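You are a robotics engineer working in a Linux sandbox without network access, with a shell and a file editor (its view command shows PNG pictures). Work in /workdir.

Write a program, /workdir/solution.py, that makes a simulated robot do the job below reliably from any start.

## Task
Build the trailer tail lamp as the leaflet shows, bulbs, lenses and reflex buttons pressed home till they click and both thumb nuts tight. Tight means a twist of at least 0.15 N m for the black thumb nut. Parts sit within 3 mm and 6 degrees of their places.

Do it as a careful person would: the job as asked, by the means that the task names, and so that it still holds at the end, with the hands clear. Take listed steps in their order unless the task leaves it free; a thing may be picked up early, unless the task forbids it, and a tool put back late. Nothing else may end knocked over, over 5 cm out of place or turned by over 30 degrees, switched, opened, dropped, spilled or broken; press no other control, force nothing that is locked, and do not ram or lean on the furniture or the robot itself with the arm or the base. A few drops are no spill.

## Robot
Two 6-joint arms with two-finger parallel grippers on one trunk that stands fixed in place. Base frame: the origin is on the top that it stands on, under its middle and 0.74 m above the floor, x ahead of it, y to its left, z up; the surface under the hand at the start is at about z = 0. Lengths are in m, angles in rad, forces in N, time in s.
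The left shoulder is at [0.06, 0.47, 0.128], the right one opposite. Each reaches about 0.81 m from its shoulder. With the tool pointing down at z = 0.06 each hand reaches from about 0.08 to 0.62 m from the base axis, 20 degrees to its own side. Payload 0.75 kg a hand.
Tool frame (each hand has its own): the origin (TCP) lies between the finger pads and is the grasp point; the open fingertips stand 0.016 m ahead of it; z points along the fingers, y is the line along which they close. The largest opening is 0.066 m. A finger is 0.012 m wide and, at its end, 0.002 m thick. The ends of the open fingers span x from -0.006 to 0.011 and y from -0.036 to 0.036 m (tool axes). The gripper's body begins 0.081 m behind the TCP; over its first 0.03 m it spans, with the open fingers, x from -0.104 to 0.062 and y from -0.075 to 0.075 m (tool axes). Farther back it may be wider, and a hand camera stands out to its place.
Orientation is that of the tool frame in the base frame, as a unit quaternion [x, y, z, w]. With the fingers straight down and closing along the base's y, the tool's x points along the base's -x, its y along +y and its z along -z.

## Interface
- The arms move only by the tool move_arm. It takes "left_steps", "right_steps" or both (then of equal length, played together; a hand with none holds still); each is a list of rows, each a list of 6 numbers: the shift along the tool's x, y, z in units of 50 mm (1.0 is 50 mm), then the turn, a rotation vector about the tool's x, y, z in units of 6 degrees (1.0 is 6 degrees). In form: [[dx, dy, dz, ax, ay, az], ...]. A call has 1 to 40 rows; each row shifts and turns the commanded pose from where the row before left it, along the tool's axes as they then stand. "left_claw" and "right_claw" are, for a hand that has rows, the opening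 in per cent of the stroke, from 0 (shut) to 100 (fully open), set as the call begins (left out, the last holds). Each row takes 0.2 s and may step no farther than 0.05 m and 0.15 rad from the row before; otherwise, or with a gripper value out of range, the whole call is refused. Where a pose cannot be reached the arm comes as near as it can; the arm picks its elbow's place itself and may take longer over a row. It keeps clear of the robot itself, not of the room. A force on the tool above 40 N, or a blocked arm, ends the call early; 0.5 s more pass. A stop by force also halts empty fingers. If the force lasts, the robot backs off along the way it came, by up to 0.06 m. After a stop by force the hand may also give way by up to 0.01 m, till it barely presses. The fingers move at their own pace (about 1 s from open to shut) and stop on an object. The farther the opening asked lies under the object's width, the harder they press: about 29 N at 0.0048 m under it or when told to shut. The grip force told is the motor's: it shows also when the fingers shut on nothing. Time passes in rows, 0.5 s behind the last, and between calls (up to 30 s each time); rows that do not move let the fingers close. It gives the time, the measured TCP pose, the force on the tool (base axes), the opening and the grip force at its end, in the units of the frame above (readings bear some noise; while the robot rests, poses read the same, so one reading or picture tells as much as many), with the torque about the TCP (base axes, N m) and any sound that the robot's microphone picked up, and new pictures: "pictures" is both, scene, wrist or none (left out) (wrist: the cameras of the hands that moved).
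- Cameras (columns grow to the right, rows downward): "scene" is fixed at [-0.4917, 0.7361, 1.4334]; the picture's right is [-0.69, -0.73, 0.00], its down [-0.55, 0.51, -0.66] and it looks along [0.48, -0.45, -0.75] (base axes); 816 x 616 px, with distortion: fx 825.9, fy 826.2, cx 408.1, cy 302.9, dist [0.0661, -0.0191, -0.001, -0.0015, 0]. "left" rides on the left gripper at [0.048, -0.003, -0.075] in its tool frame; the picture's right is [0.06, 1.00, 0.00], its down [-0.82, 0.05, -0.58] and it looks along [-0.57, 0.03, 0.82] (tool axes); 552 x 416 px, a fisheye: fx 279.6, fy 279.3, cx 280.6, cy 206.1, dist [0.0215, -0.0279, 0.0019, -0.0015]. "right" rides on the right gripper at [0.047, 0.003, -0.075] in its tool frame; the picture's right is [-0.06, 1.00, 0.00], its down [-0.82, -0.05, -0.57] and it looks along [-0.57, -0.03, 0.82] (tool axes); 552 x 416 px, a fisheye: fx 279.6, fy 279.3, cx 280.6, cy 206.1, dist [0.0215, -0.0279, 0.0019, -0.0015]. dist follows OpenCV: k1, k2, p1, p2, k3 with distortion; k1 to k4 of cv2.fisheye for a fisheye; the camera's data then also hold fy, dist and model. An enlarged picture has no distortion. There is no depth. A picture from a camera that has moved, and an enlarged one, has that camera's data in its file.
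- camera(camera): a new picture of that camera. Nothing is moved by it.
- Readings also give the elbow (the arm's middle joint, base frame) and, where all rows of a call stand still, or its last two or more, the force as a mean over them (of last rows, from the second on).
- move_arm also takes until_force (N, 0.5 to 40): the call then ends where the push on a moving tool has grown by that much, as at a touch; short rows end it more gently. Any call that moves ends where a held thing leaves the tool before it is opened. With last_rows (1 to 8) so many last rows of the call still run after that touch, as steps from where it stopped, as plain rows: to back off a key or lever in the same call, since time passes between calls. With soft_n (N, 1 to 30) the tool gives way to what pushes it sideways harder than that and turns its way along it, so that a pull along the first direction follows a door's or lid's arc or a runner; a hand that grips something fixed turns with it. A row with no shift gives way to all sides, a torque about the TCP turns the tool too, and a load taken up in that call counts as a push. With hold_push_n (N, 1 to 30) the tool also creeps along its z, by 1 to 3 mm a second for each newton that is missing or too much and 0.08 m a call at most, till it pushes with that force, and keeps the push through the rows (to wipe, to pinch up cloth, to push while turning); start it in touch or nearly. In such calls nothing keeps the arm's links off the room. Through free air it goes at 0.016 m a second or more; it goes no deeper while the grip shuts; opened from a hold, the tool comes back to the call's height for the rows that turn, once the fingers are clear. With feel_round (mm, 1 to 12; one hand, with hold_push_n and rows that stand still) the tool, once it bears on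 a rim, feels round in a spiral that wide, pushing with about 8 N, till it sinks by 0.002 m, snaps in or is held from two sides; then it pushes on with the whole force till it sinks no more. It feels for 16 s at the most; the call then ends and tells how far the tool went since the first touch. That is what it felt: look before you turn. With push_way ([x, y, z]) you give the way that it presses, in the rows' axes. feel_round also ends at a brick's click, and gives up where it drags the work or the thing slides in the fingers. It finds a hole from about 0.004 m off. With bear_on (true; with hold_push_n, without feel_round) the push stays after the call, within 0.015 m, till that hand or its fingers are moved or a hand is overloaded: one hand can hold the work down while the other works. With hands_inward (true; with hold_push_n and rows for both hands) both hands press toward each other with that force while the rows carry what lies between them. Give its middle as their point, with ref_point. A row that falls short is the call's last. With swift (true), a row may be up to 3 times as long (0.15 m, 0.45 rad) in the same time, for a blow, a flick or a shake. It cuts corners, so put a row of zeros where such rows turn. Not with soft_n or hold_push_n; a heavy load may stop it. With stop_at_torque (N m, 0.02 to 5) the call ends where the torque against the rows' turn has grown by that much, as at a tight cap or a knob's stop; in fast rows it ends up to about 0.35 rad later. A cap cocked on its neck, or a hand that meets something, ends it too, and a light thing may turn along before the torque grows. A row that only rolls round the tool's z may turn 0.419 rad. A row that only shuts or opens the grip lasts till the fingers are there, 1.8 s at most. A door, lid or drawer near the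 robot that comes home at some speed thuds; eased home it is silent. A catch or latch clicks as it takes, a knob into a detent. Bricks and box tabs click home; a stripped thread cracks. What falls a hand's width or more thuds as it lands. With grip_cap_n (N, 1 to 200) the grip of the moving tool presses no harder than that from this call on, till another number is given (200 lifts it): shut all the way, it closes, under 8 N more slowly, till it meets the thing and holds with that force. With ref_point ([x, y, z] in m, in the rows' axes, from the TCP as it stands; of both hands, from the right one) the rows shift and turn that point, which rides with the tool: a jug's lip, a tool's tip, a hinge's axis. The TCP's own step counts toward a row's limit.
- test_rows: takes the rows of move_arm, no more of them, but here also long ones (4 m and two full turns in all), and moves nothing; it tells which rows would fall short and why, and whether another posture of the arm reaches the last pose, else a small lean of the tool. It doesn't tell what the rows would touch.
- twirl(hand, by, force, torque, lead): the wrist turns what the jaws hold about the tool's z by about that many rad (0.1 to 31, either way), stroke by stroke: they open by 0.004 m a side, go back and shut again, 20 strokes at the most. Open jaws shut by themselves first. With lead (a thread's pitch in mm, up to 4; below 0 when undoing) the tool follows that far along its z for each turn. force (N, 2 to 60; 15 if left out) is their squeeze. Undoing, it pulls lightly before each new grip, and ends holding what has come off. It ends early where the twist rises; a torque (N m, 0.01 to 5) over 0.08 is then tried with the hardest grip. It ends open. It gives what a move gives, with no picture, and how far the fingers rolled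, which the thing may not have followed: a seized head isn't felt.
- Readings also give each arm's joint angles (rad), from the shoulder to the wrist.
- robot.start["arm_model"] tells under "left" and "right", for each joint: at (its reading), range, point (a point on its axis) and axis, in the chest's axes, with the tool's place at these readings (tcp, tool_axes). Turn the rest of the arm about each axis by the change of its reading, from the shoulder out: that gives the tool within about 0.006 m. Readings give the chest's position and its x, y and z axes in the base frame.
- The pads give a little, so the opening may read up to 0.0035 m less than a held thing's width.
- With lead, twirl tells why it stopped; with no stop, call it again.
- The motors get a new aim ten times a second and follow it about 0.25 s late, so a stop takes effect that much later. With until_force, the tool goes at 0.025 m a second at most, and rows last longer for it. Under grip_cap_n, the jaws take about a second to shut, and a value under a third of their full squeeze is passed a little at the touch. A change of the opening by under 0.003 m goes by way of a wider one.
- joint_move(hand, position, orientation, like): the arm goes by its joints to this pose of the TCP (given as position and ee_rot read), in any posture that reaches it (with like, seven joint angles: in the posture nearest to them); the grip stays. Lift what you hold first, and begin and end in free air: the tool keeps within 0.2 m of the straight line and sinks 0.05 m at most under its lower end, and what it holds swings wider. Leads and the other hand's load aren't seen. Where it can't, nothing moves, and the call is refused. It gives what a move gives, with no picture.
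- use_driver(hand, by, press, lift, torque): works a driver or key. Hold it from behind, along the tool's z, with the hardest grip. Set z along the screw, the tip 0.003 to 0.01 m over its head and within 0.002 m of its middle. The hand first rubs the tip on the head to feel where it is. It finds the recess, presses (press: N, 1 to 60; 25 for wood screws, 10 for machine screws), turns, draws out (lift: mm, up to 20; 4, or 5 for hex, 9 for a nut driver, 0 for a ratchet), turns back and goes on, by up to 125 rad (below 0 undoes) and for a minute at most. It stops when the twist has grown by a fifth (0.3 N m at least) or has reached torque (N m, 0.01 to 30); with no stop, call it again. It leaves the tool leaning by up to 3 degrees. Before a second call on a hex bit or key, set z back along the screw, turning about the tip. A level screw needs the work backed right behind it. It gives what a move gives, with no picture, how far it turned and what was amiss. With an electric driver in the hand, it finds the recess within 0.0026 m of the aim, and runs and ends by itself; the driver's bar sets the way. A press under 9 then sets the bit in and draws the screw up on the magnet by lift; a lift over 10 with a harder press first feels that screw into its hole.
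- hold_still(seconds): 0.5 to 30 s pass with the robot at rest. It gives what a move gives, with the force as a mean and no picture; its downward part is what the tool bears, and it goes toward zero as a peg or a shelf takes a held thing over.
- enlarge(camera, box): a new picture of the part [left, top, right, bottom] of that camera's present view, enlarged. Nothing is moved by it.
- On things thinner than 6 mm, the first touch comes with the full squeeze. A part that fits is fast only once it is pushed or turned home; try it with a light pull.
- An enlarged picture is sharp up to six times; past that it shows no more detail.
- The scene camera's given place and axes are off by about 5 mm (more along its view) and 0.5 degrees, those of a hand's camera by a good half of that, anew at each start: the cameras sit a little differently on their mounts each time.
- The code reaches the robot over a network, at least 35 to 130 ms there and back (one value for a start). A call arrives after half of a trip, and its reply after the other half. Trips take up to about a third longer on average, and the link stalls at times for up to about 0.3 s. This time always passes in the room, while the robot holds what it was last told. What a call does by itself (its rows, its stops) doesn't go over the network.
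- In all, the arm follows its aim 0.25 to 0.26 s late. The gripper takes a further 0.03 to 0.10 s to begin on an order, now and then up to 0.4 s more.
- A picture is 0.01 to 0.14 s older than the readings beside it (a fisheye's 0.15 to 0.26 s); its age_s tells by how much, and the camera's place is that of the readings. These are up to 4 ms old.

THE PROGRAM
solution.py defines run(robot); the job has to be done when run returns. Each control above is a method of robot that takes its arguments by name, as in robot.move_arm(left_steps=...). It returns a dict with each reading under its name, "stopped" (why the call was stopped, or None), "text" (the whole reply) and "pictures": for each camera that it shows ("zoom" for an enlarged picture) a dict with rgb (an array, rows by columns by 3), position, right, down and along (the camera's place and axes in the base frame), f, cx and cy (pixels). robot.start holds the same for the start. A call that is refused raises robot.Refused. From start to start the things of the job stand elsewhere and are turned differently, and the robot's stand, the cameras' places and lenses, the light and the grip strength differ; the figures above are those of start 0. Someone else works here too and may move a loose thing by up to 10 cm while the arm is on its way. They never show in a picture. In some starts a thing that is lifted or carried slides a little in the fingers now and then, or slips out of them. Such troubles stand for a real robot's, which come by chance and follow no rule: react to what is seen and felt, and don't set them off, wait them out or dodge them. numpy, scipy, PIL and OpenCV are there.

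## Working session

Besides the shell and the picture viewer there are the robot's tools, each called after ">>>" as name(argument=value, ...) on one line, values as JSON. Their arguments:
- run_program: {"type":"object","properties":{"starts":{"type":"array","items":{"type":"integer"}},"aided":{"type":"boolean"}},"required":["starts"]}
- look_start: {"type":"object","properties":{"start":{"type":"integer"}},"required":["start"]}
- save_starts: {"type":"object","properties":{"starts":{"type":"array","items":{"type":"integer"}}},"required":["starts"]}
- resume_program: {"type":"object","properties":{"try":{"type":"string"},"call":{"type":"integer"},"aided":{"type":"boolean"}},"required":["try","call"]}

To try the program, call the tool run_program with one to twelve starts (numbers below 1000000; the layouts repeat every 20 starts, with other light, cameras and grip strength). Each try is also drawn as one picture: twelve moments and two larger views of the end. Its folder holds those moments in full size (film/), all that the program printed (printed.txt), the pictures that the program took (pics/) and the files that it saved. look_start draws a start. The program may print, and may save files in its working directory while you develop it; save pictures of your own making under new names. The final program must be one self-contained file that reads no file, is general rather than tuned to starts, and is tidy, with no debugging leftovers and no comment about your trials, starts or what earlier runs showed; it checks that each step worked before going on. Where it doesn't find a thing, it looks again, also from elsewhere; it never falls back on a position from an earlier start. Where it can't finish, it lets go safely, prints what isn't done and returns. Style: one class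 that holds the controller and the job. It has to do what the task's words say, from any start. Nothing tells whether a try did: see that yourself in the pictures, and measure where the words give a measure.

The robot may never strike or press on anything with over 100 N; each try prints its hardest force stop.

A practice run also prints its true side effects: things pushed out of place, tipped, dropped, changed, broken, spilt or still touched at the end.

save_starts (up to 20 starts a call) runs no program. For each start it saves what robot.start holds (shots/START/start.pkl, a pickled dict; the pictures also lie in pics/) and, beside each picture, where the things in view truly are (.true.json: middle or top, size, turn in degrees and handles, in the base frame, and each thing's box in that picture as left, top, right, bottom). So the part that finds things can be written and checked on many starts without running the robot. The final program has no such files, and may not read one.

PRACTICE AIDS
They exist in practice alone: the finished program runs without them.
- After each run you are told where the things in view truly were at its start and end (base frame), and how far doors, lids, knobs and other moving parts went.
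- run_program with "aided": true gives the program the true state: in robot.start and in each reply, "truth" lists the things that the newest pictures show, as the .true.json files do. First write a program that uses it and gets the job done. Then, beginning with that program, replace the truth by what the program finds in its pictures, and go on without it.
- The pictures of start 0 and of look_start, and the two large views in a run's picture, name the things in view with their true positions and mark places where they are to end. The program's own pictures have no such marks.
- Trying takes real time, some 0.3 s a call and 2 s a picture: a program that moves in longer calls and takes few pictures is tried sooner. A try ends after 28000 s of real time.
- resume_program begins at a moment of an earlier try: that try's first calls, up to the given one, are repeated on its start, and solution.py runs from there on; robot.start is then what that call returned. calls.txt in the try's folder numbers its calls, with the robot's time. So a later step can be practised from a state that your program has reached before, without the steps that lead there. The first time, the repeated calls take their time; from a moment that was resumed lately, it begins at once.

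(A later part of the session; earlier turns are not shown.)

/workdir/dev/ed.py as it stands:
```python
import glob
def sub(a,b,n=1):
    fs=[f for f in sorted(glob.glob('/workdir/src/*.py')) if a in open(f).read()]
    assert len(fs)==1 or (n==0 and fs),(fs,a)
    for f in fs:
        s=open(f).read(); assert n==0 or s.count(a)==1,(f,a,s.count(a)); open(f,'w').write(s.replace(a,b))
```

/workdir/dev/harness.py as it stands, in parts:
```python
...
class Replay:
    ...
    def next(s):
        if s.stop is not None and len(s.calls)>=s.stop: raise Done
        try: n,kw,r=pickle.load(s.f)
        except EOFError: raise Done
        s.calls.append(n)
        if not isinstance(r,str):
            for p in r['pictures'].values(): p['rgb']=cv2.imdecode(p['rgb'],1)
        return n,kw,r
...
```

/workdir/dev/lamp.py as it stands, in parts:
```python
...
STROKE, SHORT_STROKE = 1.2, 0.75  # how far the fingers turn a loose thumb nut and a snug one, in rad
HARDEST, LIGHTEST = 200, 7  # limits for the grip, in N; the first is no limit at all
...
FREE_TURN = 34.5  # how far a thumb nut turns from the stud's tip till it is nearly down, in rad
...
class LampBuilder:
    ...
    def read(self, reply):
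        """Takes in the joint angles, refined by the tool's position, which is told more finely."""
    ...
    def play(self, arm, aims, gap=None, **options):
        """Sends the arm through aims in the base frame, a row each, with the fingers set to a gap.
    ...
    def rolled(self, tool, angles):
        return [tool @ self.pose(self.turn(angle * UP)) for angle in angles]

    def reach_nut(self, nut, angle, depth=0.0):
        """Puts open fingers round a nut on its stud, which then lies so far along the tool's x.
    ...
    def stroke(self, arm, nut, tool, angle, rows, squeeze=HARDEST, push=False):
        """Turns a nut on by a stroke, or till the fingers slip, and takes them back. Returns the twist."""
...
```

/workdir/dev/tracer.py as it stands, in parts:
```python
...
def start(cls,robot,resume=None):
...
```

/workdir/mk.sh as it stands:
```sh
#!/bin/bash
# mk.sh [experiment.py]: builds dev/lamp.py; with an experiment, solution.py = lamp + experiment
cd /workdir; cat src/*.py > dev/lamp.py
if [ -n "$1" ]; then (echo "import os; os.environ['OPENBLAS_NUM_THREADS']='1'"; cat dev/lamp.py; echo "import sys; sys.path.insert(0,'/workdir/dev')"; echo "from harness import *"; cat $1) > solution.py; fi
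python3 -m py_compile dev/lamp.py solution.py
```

View /workdir/pics/m.png

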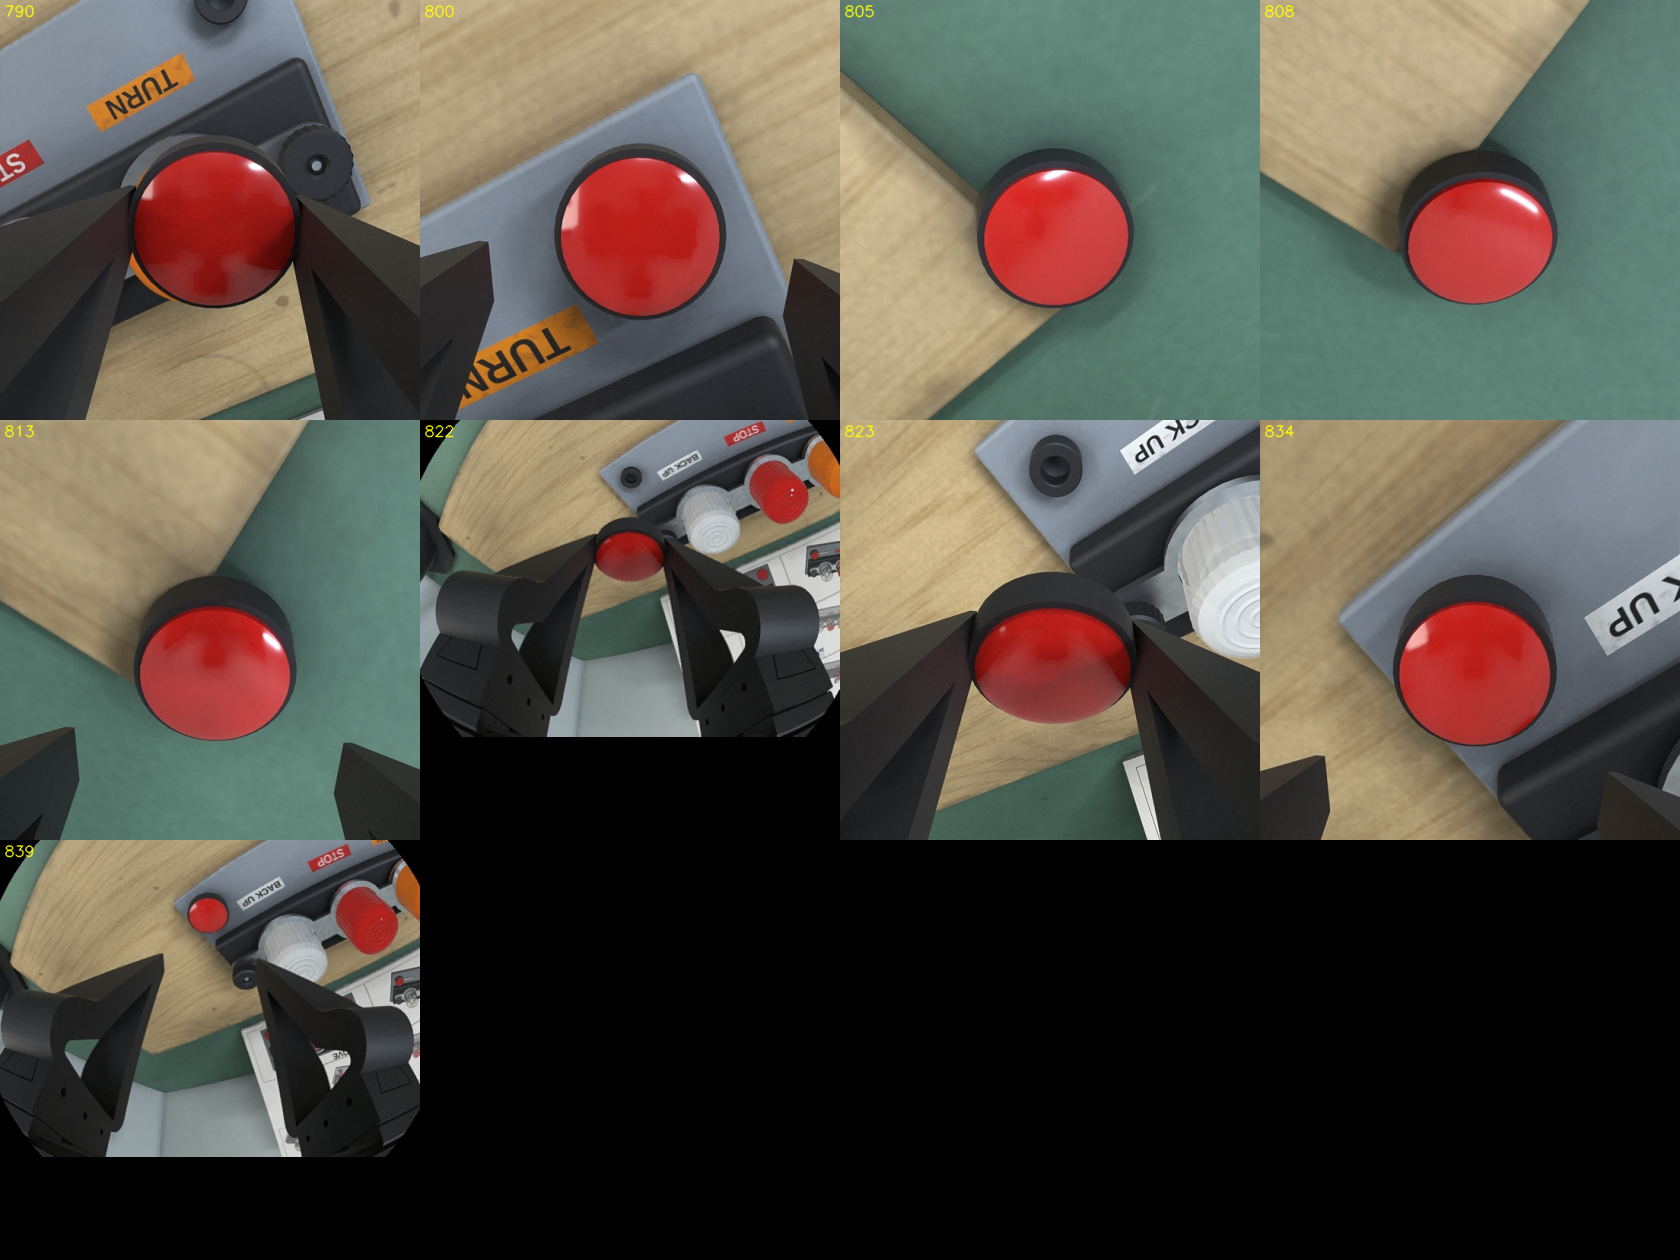

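```bash
cd /workdir/runs; for r in 046_*; do echo "== $r"; grep -B2 -A4 "HEARD pop" $r/trace.txt | cut -c1-200; done | head -130
```

```text
== 046_start207
626   stroke (1.2, 8, 7)  T 0.02 [0.8 -0.1 0.7] 2 
628   stroke (1.2, 8, 7)  T 0.09 [0.1 -0.1 0.7] 2 
629   HEARD pop
630   stroke (1.2, 8, 7)  T 0.08 [0.8 0.0 1.0] 2 
633 == advance ('nut', 'left') t=926 real 1508
641   inspect right [-197.4 -35.7 12.1] -> nut/black [-197.5 -35.3 12.4] t58 0.71 
641   plan nut/black left right 11.2 lean 38 roll 98 str 0.356 -> SEAT lean 20 roll 28 str 0.570
== 046_start208
295   HEARD snap
295   lower 40:(0.6 -0.7 39.9 F2) 27:(0.6 -1.3 29.4 F2) 18:(-0.7 -0.8 19.3 F3) 9:(0.9 0.3 8.5 F2) 3:(0.4 0.4 2.3 F3) -2:(0.6 0.0 0.3 F10)
296   HEARD pop
300   seat bulb/orange False 0.77 [-0.8 2.0 3.1] t4 | 0.82 [2.2 -1.1 5.8] t6 | 0.71 [1.5 -0.4 7.4] t4
300   TROUBLE RuntimeError('the bulb has not gone home')
300 == advance ('bulb', 'orange') t=404 real 600
308   inspect left [23.6 72.0 51.6] -> bulb/orange [24.2 73.1 54.7] t1 0.82 
--
692   stroke (1.2, 8, 7)  T 0.07 [0.3 0.1 1.1] 2 
694   stroke (1.2, 8, 7)  T 0.07 [-0.1 -0.4 1.4] 2 
695   HEARD pop
696   stroke (1.2, 8, 7)  T 0.13 [0.9 0.1 1.6] 2 
699 == advance ('nut', 'left') t=976 real 1679
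707   inspect right [153.8 -267.5 8.1] -> nut/black [153.7 -267.5 9.2] t1 0.80 
707   plan nut/black left right 6.6 lean 1 roll -20 str 0.477 -> spot [-92.0 68.0 9.0] t0 lean 0 roll -19 str 0.549
== 046_start225
543   stroke (1.2, 8, 7)  T 0.04 [0.1 0.7 0.9] 2 
545   stroke (1.2, 8, 7)  T 0.10 [0.7 0.5 0.9] 2 
546   HEARD pop
547   stroke (1.2, 8, 7)  T 0.10 [0.3 -0.3 0.9] 2 
550 == advance ('nut', 'left') t=786 real 1413
558   inspect right [-203.3 -93.9 10.6] -> nut/black [-201.8 -93.6 10.9] t11 0.82 
558   plan nut/black left left 3.6 lean 1 roll 89 str 0.560 -> SEAT lean 10 roll -25 str 0.478
--
770   HEARD snap
770   lower 32:(-1.0 0.4 29.1 F4) 19:(-0.5 -0.2 19.3 F1) 10:(-0.9 -0.8 12.7 F2) -2:(1.2 -0.8 -0.4 F4)
771   HEARD pop
775   seat button/red True 0.98 [0.3 -0.1 2.1] t0 | 0.98 [0.2 -0.0 2.2] t0 | 0.35 [0.1 0.0 10.2] t8
780   lamp [0.3 -0.4 0.4] yaw 0.06 0.84 from [-7.5 9.9] calls 5
785   HEARD snap
785   lower 35:(-0.1 0.6 34.4 F4) 18:(-1.2 -0.0 15.4 F3) 8:(-0.4 -0.9 10.3 F2) 0:(0.2 0.0 0.7 F14)
== 046_start226
253   HEARD snap
253   lower 40:(0.0 -1.1 41.3 F4) 27:(0.1 0.4 28.2 F4) 18:(0.3 0.1 19.5 F3) 9:(0.2 0.0 10.3 F3) 3:(0.6 -0.6 4.3 F3) -2:(0.5 0.0 0.9 F9)
254   HEARD pop
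258   seat bulb/orange True 0.77 [-0.7 2.5 2.3] t6 | 0.84 [0.5 0.4 2.7] t1 | 0.69 [2.1 -2.2 5.7] t5
263   lamp [-0.3 -0.1 0.0] yaw -0.11 0.87 from [5.0 -7.3] calls 5
268   HEARD snap
268   lower 35:(0.5 -0.5 35.4 F1) 18:(-0.3 -1.2 18.8 F4) 8:(0.2 -0.2 8.6 F3) 0:(0.0 0.1 1.1 F4)
--
551   stroke (1.2, 8, 7)  T 0.08 [0.1 -0.5 0.8] 2 
553   stroke (1.2, 8, 7)  T 0.01 [0.8 0.1 1.0] 2 
554   HEARD pop
555   stroke (1.2, 8, 7)  T 0.14 [0.5 0.0 1.0] 2 
557   stroke (1.2, 8, 7)  T 0.08 [0.9 0.3 1.2] 2 
560 == advance ('nut', 'left') t=810 real 1366
568   inspect right [222.0 -258.4 8.2] -> nut/black [221.7 -258.0 9.7] t0 0.79 
== 046_start263
543   stroke (1.2, 8, 7)  T 0.02 [0.3 -0.2 1.1] 2 
545   stroke (1.2, 8, 7)  T 0.04 [0.1 -0.2 1.2] 2 
546   HEARD pop
547   stroke (1.2, 8, 7)  T 0.14 [0.3 1.0 1.5] 2 
550 == advance ('nut', 'left') t=775 real 1407
558   inspect right [128.4 -132.4 15.4] -> nut/black [127.0 -131.7 18.6] t1 0.85 
558   plan nut/black left right 5.5 lean 1 roll 9 str 0.556 -> spot [-92.0 -4.0 9.0] t0 lean 0 roll -18 str 0.533
== 046_start284
599   stroke (1.2, 8, 7)  T 0.05 [0.6 -0.4 0.9] 2 
601   stroke (1.2, 8, 7)  T 0.11 [0.5 0.1 1.3] 2 
602   HEARD pop
603   stroke (1.2, 8, 7)  T 0.10 [0.4 0.0 1.2] 2 
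606 == advance ('nut', 'left') t=902 real 1524
614   inspect right [127.5 -114.0 16.9] -> nut/black [127.2 -113.6 18.8] t0 0.87 
614   plan nut/black left right 5.5 lean 0 roll 13 str 0.543 -> spot [-92.0 -4.0 9.0] t0 lean 0 roll -14 str 0.490
== 046_start295
286   HEARD snap
286   lower 40:(-0.8 0.1 40.5 F3) 27:(-0.6 0.3 26.7 F3) 18:(-0.2 -0.5 17.1 F3) 9:(0.3 -0.0 9.2 F3) 3:(0.3 -0.1 5.7 F4) -2:(0.4 -0.1 1.0 F14)
288   HEARD pop
291   seat bulb/red True 0.79 [-0.3 1.9 1.2] t2 | 0.57 [1.3 -1.6 1.6] t6 | 0.32 [1.4 -1.1 10.8] t6
296   lamp [-0.0 -0.1 0.1] yaw -0.07 0.85 from [1.7 -3.8] calls 5
301   HEARD snap
301   lower 35:(-0.5 -1.1 39.5 F3) 18:(-0.1 -0.4 16.0 F2) 8:(-0.2 0.1 8.1 F2) 0:(-0.4 0.2 0.6 F10)
--
613   stroke (1.2, 8, 7)  T 0.06 [0.3 -0.3 1.3] 2 
615   stroke (1.2, 8, 7)  T 0.11 [0.5 0.3 1.3] 2 
616   HEARD pop
617   stroke (1.2, 8, 7)  T 0.13 [1.1 0.1 1.4] 2 
620 == advance ('nut', 'left') t=883 real 1475
628   inspect right [135.4 -322.1 16.4] -> nut/black [135.1 -321.9 18.6] t0 0.87 
628   plan nut/black left right 5.5 lean 0 roll -5 str 0.456 -> spot [-92.0 68.0 9.0] t0 lean 0 roll -18 str 0.552
== 046_start90
641   stroke (1.2, 8, 7)  T 0.01 [0.9 0.0 1.1] 2 
643   stroke (1.2, 8, 7)  T 0.08 [0.5 -0.2 0.9] 2 
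644   HEARD pop
645   stroke (1.2, 8, 7)  T 0.08 [0.1 -0.1 1.3] 2 
648 == advance ('nut', 'left') t=921 real 1511
656   inspect right [152.4 -262.1 9.4] -> nut/black [152.1 -261.7 11.1] t11 0.80 
656   plan nut/black left right 7.2 lean 9 roll -17 str 0.479 -> SEAT lean 20 roll 28 str 0.570
--
863   HEARD snap
863   lower 32:(0.1 -0.4 31.3 F3) 19:(0.2 -0.5 18.2 F3) 10:(0.2 0.2 10.3 F3) -2:(0.5 -0.0 0.5 F10)
864   HEARD pop
868   seat button/red True 0.98 [0.6 -0.1 2.3] t0 | 0.98 [0.5 -0.0 2.4] t0 | 0.58 [2.6 -1.4 1.8] t7
873   lamp [0.1 -0.5 -0.6] yaw 0.31 0.73 from [25.7 -2.8] calls 5
878   HEARD snap
878   lower 35:(-0.9 -0.8 33.4 F0) 18:(0.1 0.5 16.8 F3) 8:(0.0 -0.0 7.6 F4) 0:(-0.2 -0.1 1.2 F8)
```

```bash
cd /workdir/runs; for r in 046_start207 046_start263 046_start284 046_start90; do echo "== $r"; awk '/stroke \(1.2, 8, 7\)/{f=1} f' $r/trace.txt | grep -v "stroke (1.2, 8, 200)" | awk '/advance \(.button/{exit} 1' | cut -c1-150 | grep -v "inspect\|plan\|last look\|picked\|grip\|seat"; done | head -190; cd ../dev; python3 - <<'E'
from harness import *
R=Replay('/workdir/runs/046_start263')
try:
  while 1:
    n,k,r=R.next()
    if not isinstance(r,str) and r.get('heard') and len(R.calls)>500: print(len(R.calls),r['heard'],[l for l in r['text'].split('\n') if 'pop' in l or 'snap' in l])
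except Done: pass
E
```

```text
== 046_start207
624   stroke (1.2, 8, 7)  T 0.00 [0.1 -0.4 0.8] 2 
626   stroke (1.2, 8, 7)  T 0.02 [0.8 -0.1 0.7] 2 
628   stroke (1.2, 8, 7)  T 0.09 [0.1 -0.1 0.7] 2 
629   HEARD pop
630   stroke (1.2, 8, 7)  T 0.08 [0.8 0.0 1.0] 2 
633 == advance ('nut', 'left') t=926 real 1508
644   lower 47:(-1.1 4.6 47.4 F3) 37:(-0.9 4.2 37.0 F4)
649   lower 22:(-1.5 2.9 22.2 F3) 9:(-1.9 1.2 8.8 F4) 0:(-1.4 0.7 -0.3 F3)
654   lamp [0.5 0.9 0.2] yaw 0.11 0.88 from [-6.7 -29.0] calls 3
661   lower 34:(0.7 -0.2 35.0 F4) 21:(0.2 -1.2 16.6 F3) 12:(-0.0 -0.7 8.5 F-0) 3:(-0.3 0.4 1.5 F3) -2:(-0.4 0.3 1.4 F11)
666 == advance ('nut', 'left') t=975 real 1577
671   lamp [-0.2 -0.2 -0.1] yaw 0.08 0.93 from [-13.1 16.7] calls 5
676   lower 35:(-0.8 0.4 32.4 F2) 20:(0.9 0.0 20.5 F1) 8:(0.5 0.1 9.0 F2) 0:(0.0 0.1 0.7 F3)
753   stroke (1.2, 8, 7)  T 0.05 [-0.1 -0.3 1.1] 2 
755   stroke (1.2, 8, 7)  T 0.02 [0.1 0.3 1.8] 2 
757   stroke (1.2, 8, 7)  T 0.16 [0.5 0.1 2.1] 2 
760 == advance ('nut', 'left') t=1180 real 1963
765   lamp [0.9 -0.3 -0.1] yaw 0.17 0.86 from [-66.1 -21.0] calls 5
770   lower 35:(0.4 0.5 34.3 F-2) 20:(0.9 -0.2 20.6 F2) 8:(0.7 -0.2 8.3 F1) 0:(-0.2 -0.6 -0.1 F2)
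771   HEARD snap
772   stroke (0.75, 9)  T 0.25 [-0.4 -0.7 -2.0] 2 
774   stroke (0.75, 18)  T 0.36 [-0.4 -0.4 -2.0] 2 
776   stroke (0.75, 18)  T 0.34 [-0.9 -0.1 0.1] 2 
778   stroke (0.75, 18)  T 0.36 [0.2 -0.6 0.1] 2 
786   lamp [0.5 0.5 0.1] yaw 0.32 0.89 from [-5.5 7.8] calls 5
791   lower 35:(0.5 1.1 36.0 F3) 20:(0.6 0.4 20.6 F3) 8:(-0.2 -0.1 8.2 F4) 0:(-0.2 -0.0 0.1 F3)
793   stroke (0.75, 9)  T 0.37 [-0.1 -0.1 0.9] 2 
795   stroke (0.75, 18)  T 0.38 [0.6 0.2 1.4] 2 
797   stroke (0.75, 18)  T 0.30 [0.4 0.2 1.8] 2 
799   stroke (0.75, 18)  T 0.33 [1.0 -0.1 2.1] 2 
== 046_start263
541   stroke (1.2, 8, 7)  T 0.05 [0.2 -0.0 0.9] 2 
543   stroke (1.2, 8, 7)  T 0.02 [0.3 -0.2 1.1] 2 
545   stroke (1.2, 8, 7)  T 0.04 [0.1 -0.2 1.2] 2 
546   HEARD pop
547   stroke (1.2, 8, 7)  T 0.14 [0.3 1.0 1.5] 2 
550 == advance ('nut', 'left') t=775 real 1407
561   lower 47:(-0.6 -0.6 46.2 F4) 37:(-0.8 -0.7 35.5 F3)
566   lower 22:(0.5 -1.3 21.5 F2) 9:(0.4 0.3 8.9 F3) 0:(0.6 0.1 2.4 F4)
567   lower -0:(0.7 0.4 0.5 F2)
576   lower 40:(-0.5 -0.3 36.5 F3) 20:(0.1 1.0 20.5 F3) 7:(0.8 0.7 7.0 F3) -2:(0.3 0.7 1.0 F14)
579 == advance ('nut', 'left') t=814 real 1460
590   lower 47:(0.2 -0.8 47.5 F4) 37:(0.1 -0.2 37.0 F3)
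595   lower 22:(0.1 -0.3 22.3 F3) 9:(-0.1 0.5 10.1 F3) 0:(-0.2 0.8 0.2 F4)
600   lamp [0.5 -0.2 -0.1] yaw 0.05 0.83 from [15.2 -46.1] calls 3
607   lower 34:(0.1 0.5 33.4 F3) 21:(0.3 -0.4 21.7 F3) 12:(-0.3 0.1 11.8 F4) 3:(-0.1 1.3 3.2 F2) -2:(0.0 1.1 1.0 F15)
612 == advance ('nut', 'left') t=856 real 1521
617   lamp [-0.1 -0.5 -0.1] yaw -0.03 0.89 from [3.8 -7.5] calls 5
622   lower 35:(0.9 0.4 35.0 F3) 20:(-0.9 0.1 20.5 F3) 8:(-0.4 0.1 8.2 F3) 0:(-0.6 0.6 -0.9 F3)
687   stroke (1.2, 8, 7)  T 0.02 [0.9 -0.4 0.3] 3 
689   stroke (1.2, 8, 7)  T 0.00 [0.1 -0.6 0.3] 2 
690   HEARD snap
691   stroke (1.2, 8, 7)  T 0.11 [-0.2 -0.2 0.3] 2 
693   stroke (1.2, 8, 7)  T 0.14 [-0.4 -0.4 0.7] 2 
696 == advance ('nut', 'left') t=1048 real 1945
701   lamp [0.9 -1.0 -0.3] yaw -0.09 0.87 from [-50.7 -31.6] calls 5
706   lower 35:(-1.1 0.2 35.4 F3) 20:(-0.5 1.1 20.3 F3) 8:(0.3 0.2 7.8 F3) 0:(-0.0 0.1 -0.3 F3)
708   stroke (0.75, 9)  T 0.43 [-0.7 -0.2 -1.1] 2 
710   stroke (0.75, 18)  T 0.34 [-0.7 -0.3 -0.7] 2 
712   stroke (0.75, 18)  T 0.38 [-0.2 -0.3 -0.0] 2 
714   stroke (0.75, 18)  T 0.36 [-0.7 -0.3 0.2] 2 
722   lamp [1.2 -0.4 0.0] yaw -0.02 0.87 from [-2.7 6.3] calls 5
727   lower 35:(0.3 0.7 35.4 F3) 20:(0.2 0.3 20.8 F3) 8:(0.3 0.6 8.7 F3) 0:(0.1 0.3 1.0 F3)
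729   stroke (0.75, 9)  T 0.36 [0.0 0.1 0.6] 2 
731   stroke (0.75, 18)  T 0.38 [0.5 0.2 1.2] 2 
733   stroke (0.75, 18)  T 0.33 [0.6 0.2 1.3] 2 
735   stroke (0.75, 18)  T 0.34 [1.2 -0.0 1.6] 2 
== 046_start284
597   stroke (1.2, 8, 7)  T 0.03 [0.3 -0.1 0.6] 2 
599   stroke (1.2, 8, 7)  T 0.05 [0.6 -0.4 0.9] 2 
601   stroke (1.2, 8, 7)  T 0.11 [0.5 0.1 1.3] 2 
602   HEARD pop
603   stroke (1.2, 8, 7)  T 0.10 [0.4 0.0 1.2] 2 
606 == advance ('nut', 'left') t=902 real 1524
617   lower 47:(-0.7 -0.4 46.2 F3) 37:(-0.7 -0.7 36.0 F3)
622   lower 22:(-0.1 -0.4 20.7 F2) 9:(0.3 -0.5 7.4 F2) 0:(0.4 -0.6 -0.4 F3)
631   lower 40:(0.2 0.1 39.0 F3) 20:(0.5 0.9 19.4 F3) 7:(0.3 -0.2 7.0 F4) -2:(0.3 0.1 1.2 F14)
634 == advance ('nut', 'left') t=943 real 1577
647   lower 47:(-0.5 0.2 44.8 F0) 37:(0.3 -0.7 39.2 F2)
652   lower 22:(-0.1 -0.4 23.7 F0) 9:(-0.5 1.1 7.6 F1) 0:(0.0 0.5 -1.3 F4)
657   lamp [0.4 -0.1 0.2] yaw 0.05 0.85 from [17.8 -47.5] calls 3
664   lower 34:(-0.5 1.3 31.6 F1) 21:(0.4 -0.1 19.8 F3) 12:(0.0 0.2 10.7 F3) 3:(0.8 0.8 4.7 F4) -2:(0.5 1.4 1.4 F16)
669 == advance ('nut', 'left') t=990 real 1643
674   lamp [0.1 -0.4 -0.1] yaw -0.08 0.90 from [4.4 -8.4] calls 5
679   lower 35:(1.2 -0.3 35.2 F3) 20:(0.3 -0.1 20.2 F3) 8:(0.2 -0.3 8.0 F4) 0:(0.5 -0.3 -0.4 F3)
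744   stroke (1.2, 8, 7)  T 0.05 [0.1 -0.2 1.1] 2 
746   stroke (1.2, 8, 7)  T 0.03 [-0.3 0.3 1.6] 2 
748   stroke (1.2, 8, 7)  T 0.01 [0.2 0.0 1.7] 2 
750   stroke (1.2, 8, 7)  T 0.11 [-0.9 -0.1 0.9] 2 
753 == advance ('nut', 'left') t=1193 real 2056
758   lamp [0.9 -0.6 -0.1] yaw -0.17 0.89 from [-49.6 -30.9] calls 5
763   lower 35:(0.4 -0.2 34.7 F4) 20:(0.2 0.2 19.3 F3) 8:(0.3 -0.3 8.5 F3) 0:(0.0 -0.1 -0.7 F3)
764   HEARD snap
765   stroke (0.75, 9)  T 0.26 [-0.8 -0.8 -0.4] 2 
767   stroke (0.75, 18)  T 0.38 [-1.0 -0.4 -0.0] 2 
769   stroke (0.75, 18)  T 0.40 [-1.2 -0.5 0.4] 2 
771   stroke (0.75, 18)  T 0.38 [-0.6 -0.8 1.2] 2 
779   lamp [0.8 -0.3 0.1] yaw -0.18 0.88 from [-4.2 7.2] calls 5
784   lower 35:(0.7 0.2 35.0 F3) 20:(-0.4 -0.9 20.4 F3) 8:(-0.1 -1.0 8.1 F3) 0:(-0.3 -0.7 0.8 F3)
786   stroke (0.75, 9)  T 0.42 [0.7 -0.5 1.2] 2 
788   stroke (0.75, 18)  T 0.37 [0.5 -0.7 1.3] 2 
790   stroke (0.75, 18)  T 0.36 [0.7 -0.5 1.9] 2 
792   stroke (0.75, 18)  T 0.34 [1.1 -0.2 2.2] 2 
== 046_start90
639   stroke (1.2, 8, 7)  T 0.01 [0.7 0.2 1.1] 2 
641   stroke (1.2, 8, 7)  T 0.01 [0.9 0.0 1.1] 2 
643   stroke (1.2, 8, 7)  T 0.08 [0.5 -0.2 0.9] 2 
644   HEARD pop
645   stroke (1.2, 8, 7)  T 0.08 [0.1 -0.1 1.3] 2 
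648 == advance ('nut', 'left') t=921 real 1511
659   lower 47:(-0.1 -0.7 47.3 F3) 37:(-0.9 -0.8 36.7 F3)
664   lower 22:(-0.7 -0.6 21.6 F3) 9:(-0.3 -0.3 8.7 F3) 0:(-0.1 0.4 -0.1 F4)
669   lamp [-0.1 0.6 0.0] yaw 0.06 0.88 from [-5.4 -30.9] calls 3
676   lower 34:(0.0 -1.2 29.3 F3) 21:(0.6 -1.6 17.3 F3) 12:(-0.7 -0.5 7.6 F0) 3:(-0.2 -0.0 1.6 F9) -2:(-0.2 0.0 1.5 F9)
681 == advance ('nut', 'left') t=964 real 1570
686   lamp [-0.4 -0.3 -0.2] yaw -0.20 0.90 from [-8.8 10.9] calls 5
690   lower 35:(-0.2 0.0 34.7 F2) 20:(-0.4 0.3 18.0 F2) 8:(1.0 -1.2 13.5 F4)
693   TROUBLE RuntimeError('the fingers do not get round the nut')
693 == advance ('nut', 'left') t=982 real 1589
698   lamp [-0.0 -0.3 -0.0] yaw -0.04 0.91 from [-13.3 8.1] calls 5
703   lower 35:(1.0 -0.3 34.1 F2) 20:(-0.3 0.3 18.7 F0) 8:(-0.1 0.8 6.0 F2) 0:(-0.7 1.1 -6.9 F2)
781   stroke (1.2, 8, 7)  T 0.07 [-0.1 -0.9 2.0] 2 
783   stroke (1.2, 8, 7)  T 0.05 [-0.4 -0.9 3.2] 2 
785   HEARD snap
786   stroke (1.2, 8, 7)  T 0.05 [-0.3 0.9 -3.4] 3 
789   stroke (1.2, 8, 7)  T 0.11 [-0.5 -0.4 1.9] 3 
792 == advance ('nut', 'left') t=1185 real 1985
797   lamp [-0.4 -0.5 -0.2] yaw 0.22 0.87 from [-56.7 -20.0] calls 5
802   lower 35:(-1.1 -0.4 33.8 F3) 20:(-0.2 -0.4 20.8 F2) 8:(0.1 -0.6 9.6 F1) 0:(-0.1 -0.2 -1.4 F-1)
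804   stroke (0.75, 9)  T 0.22 [-0.1 0.0 -2.3] 2 
807   stroke (0.75, 18)  T 0.20 [0.3 -0.8 5.0] 3 
810   stroke (0.75, 18)  T 0.21 [0.3 -0.3 -0.3] 3 
812   stroke (0.75, 18)  T 0.16 [-0.1 -0.1 -0.9] 2 
820   lamp [0.1 0.1 -0.1] yaw 0.27 0.88 from [-4.9 6.6] calls 5
825   lower 35:(-0.4 -0.2 36.0 F4) 20:(0.2 -0.1 21.0 F3) 8:(0.2 0.2 8.2 F4) 0:(0.1 -0.0 0.3 F4)
827   stroke (0.75, 9)  T 0.22 [0.1 -0.3 0.5] 2 
829   stroke (0.75, 18)  T 0.25 [0.7 0.1 1.3] 2 
831   stroke (0.75, 18)  T 0.25 [1.3 0.3 1.5] 2 
833   stroke (0.75, 18)  T 0.26 [1.0 0.7 1.6] 2 
546 pop ['heard: pop']
690 snap ['heard: snap']
765 snap ['heard: snap']
797 snap ['heard: snap']
```

```bash
cd /workdir/runs; for r in $(ls -d */); do [ -f $r/trace.txt ] || continue; python3 - $r <<'E'
import sys,re
L=open(sys.argv[1]+'trace.txt').read().split('\n'); s=''; n=0
for l in L:
    if 'advance' in l and 'nut' in l: s+=(' %d'%n if n else '')+' |'; n=0
    elif ' stroke ' in l:
        if '(1.2, 8, 200)' in l or '(1.2, 8)' in l: n+=1
        else: s+=(' %d'%n if n else '')+(' l' if ', 7)' in l else ' T')+l.split(' T ')[1].split()[0][-2:]; n=0
    elif 'HEARD' in l and s: s+=(' %d'%n if n else '')+' '+l.split()[-1].upper(); n=0
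    elif 'advance' in l and 'button' in l: break
if len(s)>30: print(sys.argv[1],s[:230])
E
done; ls ../exp ../dev | tr '\n' ' '; ls /workdir
```

```text
027_start0/  | POP | | | SNAP POP | | | | SNAP
030_start3/  | | T06 T04 T07 T04 T05 T05 T05 T03 T04 T03 T07 T04 T03 T04 T08 T03 T06 T04 T04 T06 T04 T06 T07 T01 T05 T05 T07 T01 T03 T04 T04 T04 T09 | | | T03 T06 T07 T01 T07 T06 T03 T05 T01 T05 T07 T04 T03 T04 T07 T03 T07 T03 T05 T04 T03 T06
030_start5/  | | T02 T05 T04 T07 T10 T09 T07 T08 T04 T04 T05 T06 T08 T05 T07 T01 T08 T06 T10 T03 T05 T11 T12 T06 T04 T04 T09 T06 T07 T05 T03 T05 POP T08 | | | | | | | | | | | | |
032_start41/  | | T03 T02 T02 T01 T02 T04 T04 T06 T04 T04 T05 T06 T02 T02 T03 T06 T02 T07 T00 T02 T08 T05 T03 T04 T06 T06 T01 T07 T07 T02 T01 T10 POP T10 | | T02 T09 T07 T01 T09 T07 T06 T08 T05 T07 T04 T05 T07 T03 T03 T08 T04 T05 T04 T03 T05 T
032_start45/  | | T05 T05 T01 T02 T07 T03 T07 T02 T02 T02 T04 T02 T08 T03 T01 T02 T05 T08 T02 T07 T04 T04 T02 T04 T00 T09 T01 T02 T07 T03 T05 T07 POP T10 | | T06 T06 T05 T02 T08 T05 T03 T02 T07 T06 T07 T02 T06 T01 T09 T07 T09 T07 T06 T04 T03 T
032_start47/  | | T02 T02 T01 T02 T09 T03 T01 T08 T05 T06 T03 T06 T04 T07 T08 T04 T10 T01 T08 T00 T05 T06 T05 T04 T09 T04 T07 T01 T06 T05 T08 T06 T08 | | | | T04 T05 T06 T04 T03 T07 T04 T03 T06 T06 T02 T05 T08 T05 T09 T07 T06 T04 T03 T05 T08 T
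032_start49/  | | T03 T08 T07 T05 T04 T05 T05 T04 T05 T07 T07 T09 T06 T08 T01 T08 T05 T05 T04 T08 T04 T04 T09 T07 T02 T03 T08 T04 T08 T04 T03 T07 T07 | | | T05 T03 T06 T02 T03 T01 T06 T04 T04 T04 T05 T03 T03 T05 T04 T06 T09 T00 T04 T05 T07 T05
032_start51/  | | T06 T04 T03 T03 T02 T03 T01 T02 T03 T02 T03 T04 T05 T04 T03 T04 T08 T05 T03 T04 T03 T02 T05 T04 T07 T05 T08 T04 T00 T06 T03 T01 POP T10 | | T03 T02 T06 T05 T04 T06 T08 T08 T07 T05 T04 T08 T05 T07 T06 T05 T05 T06 T05 T06 T06 T
032_start54/  | | T04 T06 T10 T03 T08 T08 T04 T05 T06 T01 T03 T03 T04 T08 T05 T07 T09 T06 T08 T06 T08 T07 T10 T08 T08 T06 T07 T03 T11 T01 T09 T06 POP T15 | | | | T02 T12 T05 T05 T06 T08 T08 T08 T03 T04 T06 T07 T05 T05 T01 T08 T04 T07 T01 T07 T
034_start45/  | SNAP l18 T15 T16 T19 l17 T21 T22 T19
036_start61/  | | T08 T04 T04 T02 T00 T05 T07 T05 T10 T02 T10 T01 T01 T06 T07 T04 T08 T07 T03 T05 T06 T10 T05 T06 T10 T04 T07 T07 T06 T07 T05 T09 T14 | | T01 T08 T07 T10 T07 T04 T02 T04 T10 T07 T05 T03 T00 T05 T07 T02 T07 T06 T07 T03 T05 T06 T
036_start63/  | | T05 T08 T08 T03 T03 T00 T01 T05 T03 T06 T04 T01 T03 T06 T03 T02 T05 T06 T03 T03 T03 T07 T04 T04 T07 T08 T03 T04 T06 T00 T00 T06 POP T09 | | | T08 T06 T04 T06 T04 T04 T03 T06 T03 T05 T05 T04 T02 T03 T07 T01 T03 T01 T03 T06 T07
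036_start64/  | | T01 T08 T10 T03 T03 T04 T01 T06 T08 T04 T08 T08 T10 T09 T02 T04 T07 T06 T06 T08 T07 T07 T07 T05 T04 T03 T06 T13 T06 T05 T01 T04 POP T09 | | | T09 T10 T01 T03 T08 T07 T03 T04 T08 T02 T04 T06 T03 T02 T07 T08 T03 T01 T01 T04 T07
036_start66/  | | T11 T03 T02 T05 T06 T07 T01 T05 T07 T07 T08 T04 T08 T03 T01 T05 T02 T06 T01 T02 T03 T05 T06 T02 T01 T05 T05 T04 T07 T07 T03 T10 POP T15 | | | T02 T04 T04 T05 T01 T02 T07 T06 T10 T07 T06 T06 T05 T04 T06 T04 T07 T09 T03 T08 T08
036_start68/  | | T09 T05 T04 T07 T03 T05 T07 T05 T01 T03 T06 T07 T02 T02 T04 T07 T04 T08 T04 T06 T11 T04 T05 T08 T03 T00 T05 T04 T04 T02 T05 T11 POP T08 | | | T00 T02 T01 T05 T00 T02 T07 T09 T05 T01 T07 T06 T01 T02 T05 T01 T00 T03 T09 T07 T04
036_start70/  | | T05 T04 T08 T05 T01 T09 T04 T11 T04 T09 T10 T05 T10 T05 T03 T01 T06 T07 T00 T05 T08 T08 T05 T07 T04 T06 T09 T06 T10 T05 T07 T07 POP T02 | | T04 T05 T05 T03 T04 T06 T06 T03 T08 T02 T04 T05 T04 T05 T05 T04 T04 T05 T05 T06 T06 T
036_start72/  | | T04 T06 T05 T06 T07 T03 T04 T03 T02 T06 T07 T01 T05 T03 T06 T02 T09 T05 T02 T12 T05 T12 T02 T06 T00 T05 T05 T07 T05 T07 T06 T07 POP T09 | | T07 T05 T06 T08 T02 T08 T05 T08 T02 T04 T09 T08 T05 T04 T05 T04 T08 T02 T04 T06 T01 T
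036_start73/  | | T01 T04 T03 T04 T10 T10 T05 T02 T06 T09 T04 T04 T07 T09 T09 T06 T02 T03 T07 T12 T02 T12 T03 T04 T07 T07 T08 T08 T05 T02 T04 T15 POP T09 | | | T01 T07 T09 T03 T03 T01 T04 T02 T00 T01 T06 T06 T00 T08 T02 T01 T01 T09 T06 T08 T02
036_start75/  | | T01 T07 T07 T03 T03 T03 T04 T04 T02 T02 T04 T03 T05 T04 T06 T05 T08 T02 T06 T06 T06 T02 T04 T02 T02 T02 T07 T01 T05 T05 T06 T12 POP T08 | | | T05 T03 T07 T06 T08 T03 T07 T02 T06 T08 T05 T07 T03 T05 T10 T05 T05 T03 T03 T04 T05
036_start76/  | | T03 T07 T04 T02 T04 T01 T12 T08 T04 T06 T02 T04 T05 T09 T07 T03 T05 T04 T04 T05 T08 T04 T04 T04 T01 T08 T07 T07 T08 T04 T04 POP T07 T08 | | | T02 T05 T04 T03 T01 T04 T04 T05 T04 T02 T03 T02 T05 T08 T03 T04 T05 T02 T03 T06 T02
037_start1005/  | | T03 T08 T05 T00 T06 T07 T07 T03 T04 T08 T07 T05 T05 T01 T03 T09 T01 T04 T09 T06 T06 T07 T06 T06 T05 T07 T02 T08 T05 T03 T04 POP T15 T07 | | T05 T04 T04 T02 T02 T08 T09 T02 T06 T05 T08 T00 T02 T01 T03 T04 T04 T10 T02 T01 T02 T
037_start1007/  | | T03 T02 T03 T02 T01 T02 T00 T07 T05 T01 T01 T05 T08 T04 T01 T05 T04 T06 T09 T04 T02 T04 T04 T06 T07 T00 T04 T00 T05 T06 T01 T08 POP T09 | | T05 T04 T07 T05 T03 T05 T09 T03 T09 T06 T01 T02 T04 T08 T07 T07 T03 T01 T07 T02 T03 T
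037_start1014/  | | T02 T07 T08 T05 T05 T05 T04 T06 T06 T07 T10 T05 T08 T07 T07 T06 T04 T06 T07 T07 T09 T04 T09 T06 T06 T04 T03 T05 T08 T08 T04 T08 T03 | | | | T00 T05 T02 T05 T04 T01 T06 T06 T00 T06 T06 T04 T02 T05 T04 T04 T03 T04 T04 T03 T04 T
037_start1017/  | | T12 T00 T02 T02 T02 T03 T02 T03 T02 T03 T06 T03 T02 T03 T01 T05 T03 T02 T04 T01 T01 T02 T04 T03 T07 T03 T00 T05 T04 T03 T00 POP T11 T01 | | T02 T03 T10 T03 T04 T02 T02 T06 T05 T02 T03 T04 T08 T01 T03 T04 T02 T06 T02 T04 T02 T
037_start1019/  | THUD | | T05 T04 T03 T08 T04 T07 T00 T03 T04 T05 T00 T04 T08 T04 T00 T00 T05 T06 T04 T06 T05 T03 T07 T01 T04 T04 T10 T01 T02 T05 T04 T12 POP T09 | | T05 T09 T01 T06 T04 T03 T06 T02 T10 T04 T09 T08 T02 T00 T09 T01 T06 T06 T04 T0
039_start62/  | | | T01 T05 T04 T06 T03 T06 T02 T02 T05 T03 T01 T07 T01 T12 T05 T07 T06 T09 T03 T07 T05 T06 T04 T04 T07 T02 T05 T05 T04 T06 T03 T08 POP T08 | | | T03 T06 T04 T05 T05 T09 T07 T04 T02 T01 T02 T05 T04 T06 T08 T04 T03 T02 T03 T03 T
046_start207/  | | 29 l00 l02 l09 POP l08 | | 29 l05 l02 l16 | SNAP T25 T36 T34 T36 T37 T38 T30 T33
046_start208/  | | 29 l06 l07 l07 POP l13 | | | 29 l02 l10 SNAP l04 l13 | T26 T37 T37 T30 T32 T34 T29 T36
046_start225/  | | 29 l04 l04 l10 POP l10 | | 29 l06 l04 l06 SNAP l13 | T30 T29 T37 T33 T21 T25 T27 T32
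046_start226/  | | 29 l08 l01 POP l14 l08 | | | 29 l01 l04 SNAP l13 l09 | T32 T42 T37 T36 T29 T26 T37 T34
046_start263/  | | 29 l05 l02 l04 POP l14 | | | 29 l02 l00 SNAP l11 l14 | T43 T34 T38 T36 T36 T38 T33 T34
046_start284/  | | 29 l03 l05 l11 POP l10 | | | 29 l05 l03 l01 l11 | SNAP T26 T38 T40 T38 T42 T37 T36 T34
046_start295/  | | 29 l04 l06 l11 POP l13 | | | 29 l04 l03 SNAP l05 l06 | T27 T30 T28 T29 T30 T27 T31 T28
046_start90/  | | 29 l01 l01 l08 POP l08 | | | 29 l07 l05 SNAP l05 l11 | T22 T20 T21 T16 T22 T25 T25 T26
../dev: G.pkl __pycache__ a.py a1.py a2.py a3.py a4.py a5.py a6.py a7.py a8.py a9.py c1.py c2.py c3.py c4.py cache.py cal.pkl ed.py edge.py f1.py f2.py f3.py f4.py fits.pkl g1.py harness.py j1.py j2.py j3.py joints.pkl k1.py lamp.py ld.py lf.py lib.py mont.py n1.py n2.py n3.py n4.py p1.py p2.py pm.py q1.py rev.py rp.py s1.py t1.py t2.py t3.py t4.py t5.py t6.py t7.py t8.py tracer.py u1.py u2.py u3.py u4.py u5.py u6.py v1.py z.py  ../exp: common.py e1.py e10.py e2.py e3.py e4.py e5.py e6.py e7.py e8.py e9.py k.py n.py r.py t1.py t2.py w.py __pycache__
dev
exp
lib0.py
mk.sh
pics
runs
shots
solution.py
src
start0
```

```bash
cd /workdir; cat exp/r.py; grep -n "LIGHTEST\|HARDEST\|FREE_TURN\|snug" src/*.py; grep "advance ('nut'" runs/046_start263/trace.txt runs/046_start226/trace.txt runs/046_start90/trace.txt; sed -n '/def play/,/def glide/p' src/30_motion.py
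```

```text
def run(robot):
    import tracer; tracer.start(LampBuilder,robot,('036_start62',599)).run()
src/10_head.py:27:STROKE, SHORT_STROKE = 1.2, 0.75  # how far the fingers turn a loose thumb nut and a snug one, in rad
src/10_head.py:28:HARDEST, LIGHTEST = 200, 7  # limits for the grip, in N; the first is no limit at all
src/10_head.py:30:FREE_TURN = 34.5  # how far a thumb nut turns from the stud's tip till it is nearly down, in rad
src/80_act.py:160:        thing.done, thing.snug, thing.turned = False, False, 0.0
src/80_act.py:191:    def stroke(self, arm, nut, tool, angle, rows, squeeze=HARDEST, push=False):
src/80_act.py:200:        forth = np.r_[np.zeros(2 if squeeze == HARDEST else 7), np.linspace(0.0, angle, rows + 1), angle]
src/80_act.py:204:        if whole and abs(gap - width) < 0.004 and self.play(arm, back, width + 0.006, grip_cap_n=HARDEST):
src/80_act.py:206:        self.play(arm, [arm.aim], grip_cap_n=HARDEST)
src/80_act.py:208:        if gap < 0.4 * width and not nut.snug:
src/80_act.py:215:        while nut.turned < FREE_TURN + 5.0:
src/80_act.py:216:            squeeze = HARDEST if nut.turned < FREE_TURN else LIGHTEST
src/80_act.py:221:        nut.snug = True
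src/80_act.py:233:            nut.snug, nut.turned = False, 0.0
src/80_act.py:277:            elif not thing.snug:
runs/046_start263/trace.txt:434 == advance ('nut', 'left') t=543 real 863
runs/046_start263/trace.txt:467 == advance ('nut', 'left') t=584 real 923
runs/046_start263/trace.txt:550 == advance ('nut', 'left') t=775 real 1407
runs/046_start263/trace.txt:579 == advance ('nut', 'left') t=814 real 1460
runs/046_start263/trace.txt:612 == advance ('nut', 'left') t=856 real 1521
runs/046_start263/trace.txt:696 == advance ('nut', 'left') t=1048 real 1945
runs/046_start226/trace.txt:444 == advance ('nut', 'left') t=572 real 851
runs/046_start226/trace.txt:477 == advance ('nut', 'left') t=613 real 904
runs/046_start226/trace.txt:560 == advance ('nut', 'left') t=810 real 1366
runs/046_start226/trace.txt:588 == advance ('nut', 'left') t=856 real 1426
runs/046_start226/trace.txt:621 == advance ('nut', 'left') t=899 real 1482
runs/046_start226/trace.txt:704 == advance ('nut', 'left') t=1095 real 1907
runs/046_start90/trace.txt:532 == advance ('nut', 'left') t=686 real 986
runs/046_start90/trace.txt:565 == advance ('nut', 'left') t=725 real 1043
runs/046_start90/trace.txt:648 == advance ('nut', 'left') t=921 real 1511
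runs/046_start90/trace.txt:681 == advance ('nut', 'left') t=964 real 1570
runs/046_start90/trace.txt:693 == advance ('nut', 'left') t=982 real 1589
runs/046_start90/trace.txt:792 == advance ('nut', 'left') t=1185 real 1985
    def play(self, arm, aims, gap=None, **options):
        """Sends the arm through aims in the base frame, a row each, with the fingers set to a gap.

        Tells whether it ran to the end.
        """
        rows, ends, arm.parked = [], [arm.aim], False
        for aim in aims:
            step = np.linalg.inv(ends[-1]) @ aim
            shift, spin = step[:3, 3].round(4), Rotation.from_matrix(step[:3, :3]).as_rotvec().round(4)
            rows.append([float(value) for value in np.r_[shift / 0.05, np.degrees(spin) / 6.0]])
            ends.append(ends[-1] @ self.pose(self.turn(spin), shift))  # the robot counts in 0.1 mm
        if gap is not None:
            options[arm.name + "_claw"] = float(min(100.0, 100.0 * gap / OPEN))
        for first in range(0, len(rows), 40):
            options[arm.name + "_steps"] = rows[first:first + 40]
            reply = self.call("move_arm", pictures="none", **options)
            arm.aim = ends[min(first + 40, len(rows))]
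            if reply["stopped"] or "out of reach" in reply["text"]:
                arm.aim, arm.synced = self.resting_aim(arm, arm.q), False
                return False
        return True

    def set_fingers(self, arm, gap, rows=4):
        return self.play(arm, [arm.aim] * rows, gap)

    def sync(self, arm):
        """Makes the pose that the arm aims at a known one, by a move to where it already is."""
        place, rotation = self.reply[arm.name + "_position"], self.reply[arm.name + "_ee_rot"]
        try:
            self.call("joint_move", hand=arm.name, position=place, orientation=rotation)
        except self.robot.Refused:
            return
        arm.aim, arm.synced = self.pose(Rotation.from_quat(rotation).as_matrix(), place), True

    def line(self, start, end, pace):
        """Poses along a straight way, at most pace apart."""
        step = self.difference(end, start)
        count = int(max(np.linalg.norm(step[:3]) / pace, np.linalg.norm(step[3:]) / 0.13)) + 1
        return [self.nudged(start, step * (i + 1) / count) for i in range(count)]

    def arc(self, arm, start, end, pace):
        """Poses along a way round the arm's shoulder, on which the wrist does not wind up."""
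        def polar(tool):
            way = tool[:3, 3] - arm.points[1]
            heading, roll = self.bearing(tool, arm.points[1])
            lean = self.turn(-heading * UP) @ tool[:3, :3] @ self.downward(UP, roll)[:3, :3].T
            return np.r_[np.hypot(*way[:2]), np.arctan2(way[1], way[0]), way[2], heading, roll,
                         Rotation.from_matrix(lean).as_rotvec()]

        def tool_from(p):
            place = arm.points[1] + (p[0] * np.cos(p[1]), p[0] * np.sin(p[1]), p[2])
            return self.pose(self.turn(p[3] * UP) @ self.turn(p[5:]) @ self.downward(UP, p[4])[:3, :3], place)

        first = polar(start)
        change = polar(end) - first
        length = np.linalg.norm((change[0], change[1] * max(first[0], first[0] + change[0]), change[2]))
        angle = abs(change[3] + change[4]) + np.linalg.norm(change[5:]) + 0.5 * abs(change[3])
        count = int(max(length / pace, angle / 0.135)) + 1
        return [tool_from(first + change * (i + 1) / count) for i in range(count)]

    def lead(self, arm, q, way=0.0):
        """How far the joints' aims must run ahead of angles that they come to along a way (-1 to 1)."""
        lead = SAG + FRICTION * way
        lead[1] *= -self.chain(arm, q)[1][2, 1]
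        return lead

    def resting_aim(self, arm, q):
        """The aim at which the arm stays at these angles with no help from friction."""
        return self.chain(arm, q + self.lead(arm, q))[0]

    def swing(self, arm, tools, gap=None, pace=0.04):
        """A coarse move through free air by way of these tool poses."""
        aims = [arm.aim]
        for tool in tools:
            q = self.solve(arm, self.reachable(arm, tool))
            if q is None:
                return False
            aims += self.arc(arm, aims[-1], self.resting_aim(arm, q), pace)
        return self.play(arm, aims[1:] + aims[-1:], gap)

    def glide(self, arm, tool, pace=0.008, gap=None):
```

```bash
cd /workdir; cp -r src /tmp/src_v2; PYTHONPATH=dev python3 - <<'E'
from ed import sub
sub('''HARDEST, LIGHTEST = 200, 7  # limits for the grip, in N; the first is no limit at all
''','')
sub('''FREE_TURN = 34.5  #''','''FREE_TURN = 35.5  #''')
sub('''    def stroke(self, arm, nut, tool, angle, rows, squeeze=HARDEST, push=False):''','''    def stroke(self, arm, nut, tool, angle, rows, push=False):''')
sub('''        forth = np.r_[np.zeros(2 if squeeze == HARDEST else 7), np.linspace(0.0, angle, rows + 1), angle]
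        whole = self.play(arm, self.rolled(start, forth), 0.0, grip_cap_n=squeeze)
''','''        whole = self.play(arm, self.rolled(start, np.r_[0.0, 0.0, np.linspace(0.0, angle, rows + 1), angle]), 0.0)
''')
sub('''self.play(arm, back, width + 0.006, grip_cap_n=HARDEST):
            return twist
        self.play(arm, [arm.aim], grip_cap_n=HARDEST)
''','''self.play(arm, back, width + 0.006):
            return twist
''')
sub('''        """Runs a nut down to the bezel, the last way with so light a grip that it clamps nothing yet."""
        arm, tool = self.reach_nut(nut, STROKE)
        while nut.turned < FREE_TURN + 5.0:
            squeeze = HARDEST if nut.turned < FREE_TURN else LIGHTEST
            twist = self.stroke(arm, nut, tool, STROKE, 8, squeeze, push=nut.turned < 2.0)
''','''        """Runs a nut down to just above the bezel, which would tip a lens if clamped at one end alone."""
        arm, tool = self.reach_nut(nut, STROKE)
        while nut.turned < FREE_TURN:
            twist = self.stroke(arm, nut, tool, STROKE, 8, push=nut.turned < 2.0)
''')
E
cat > exp/r.py <<'E'
def run(robot):
    import tracer; tracer.start(LampBuilder,robot,('046_start263',467)).run()
E
./mk.sh exp/r.py
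```

```text
(no output)
```

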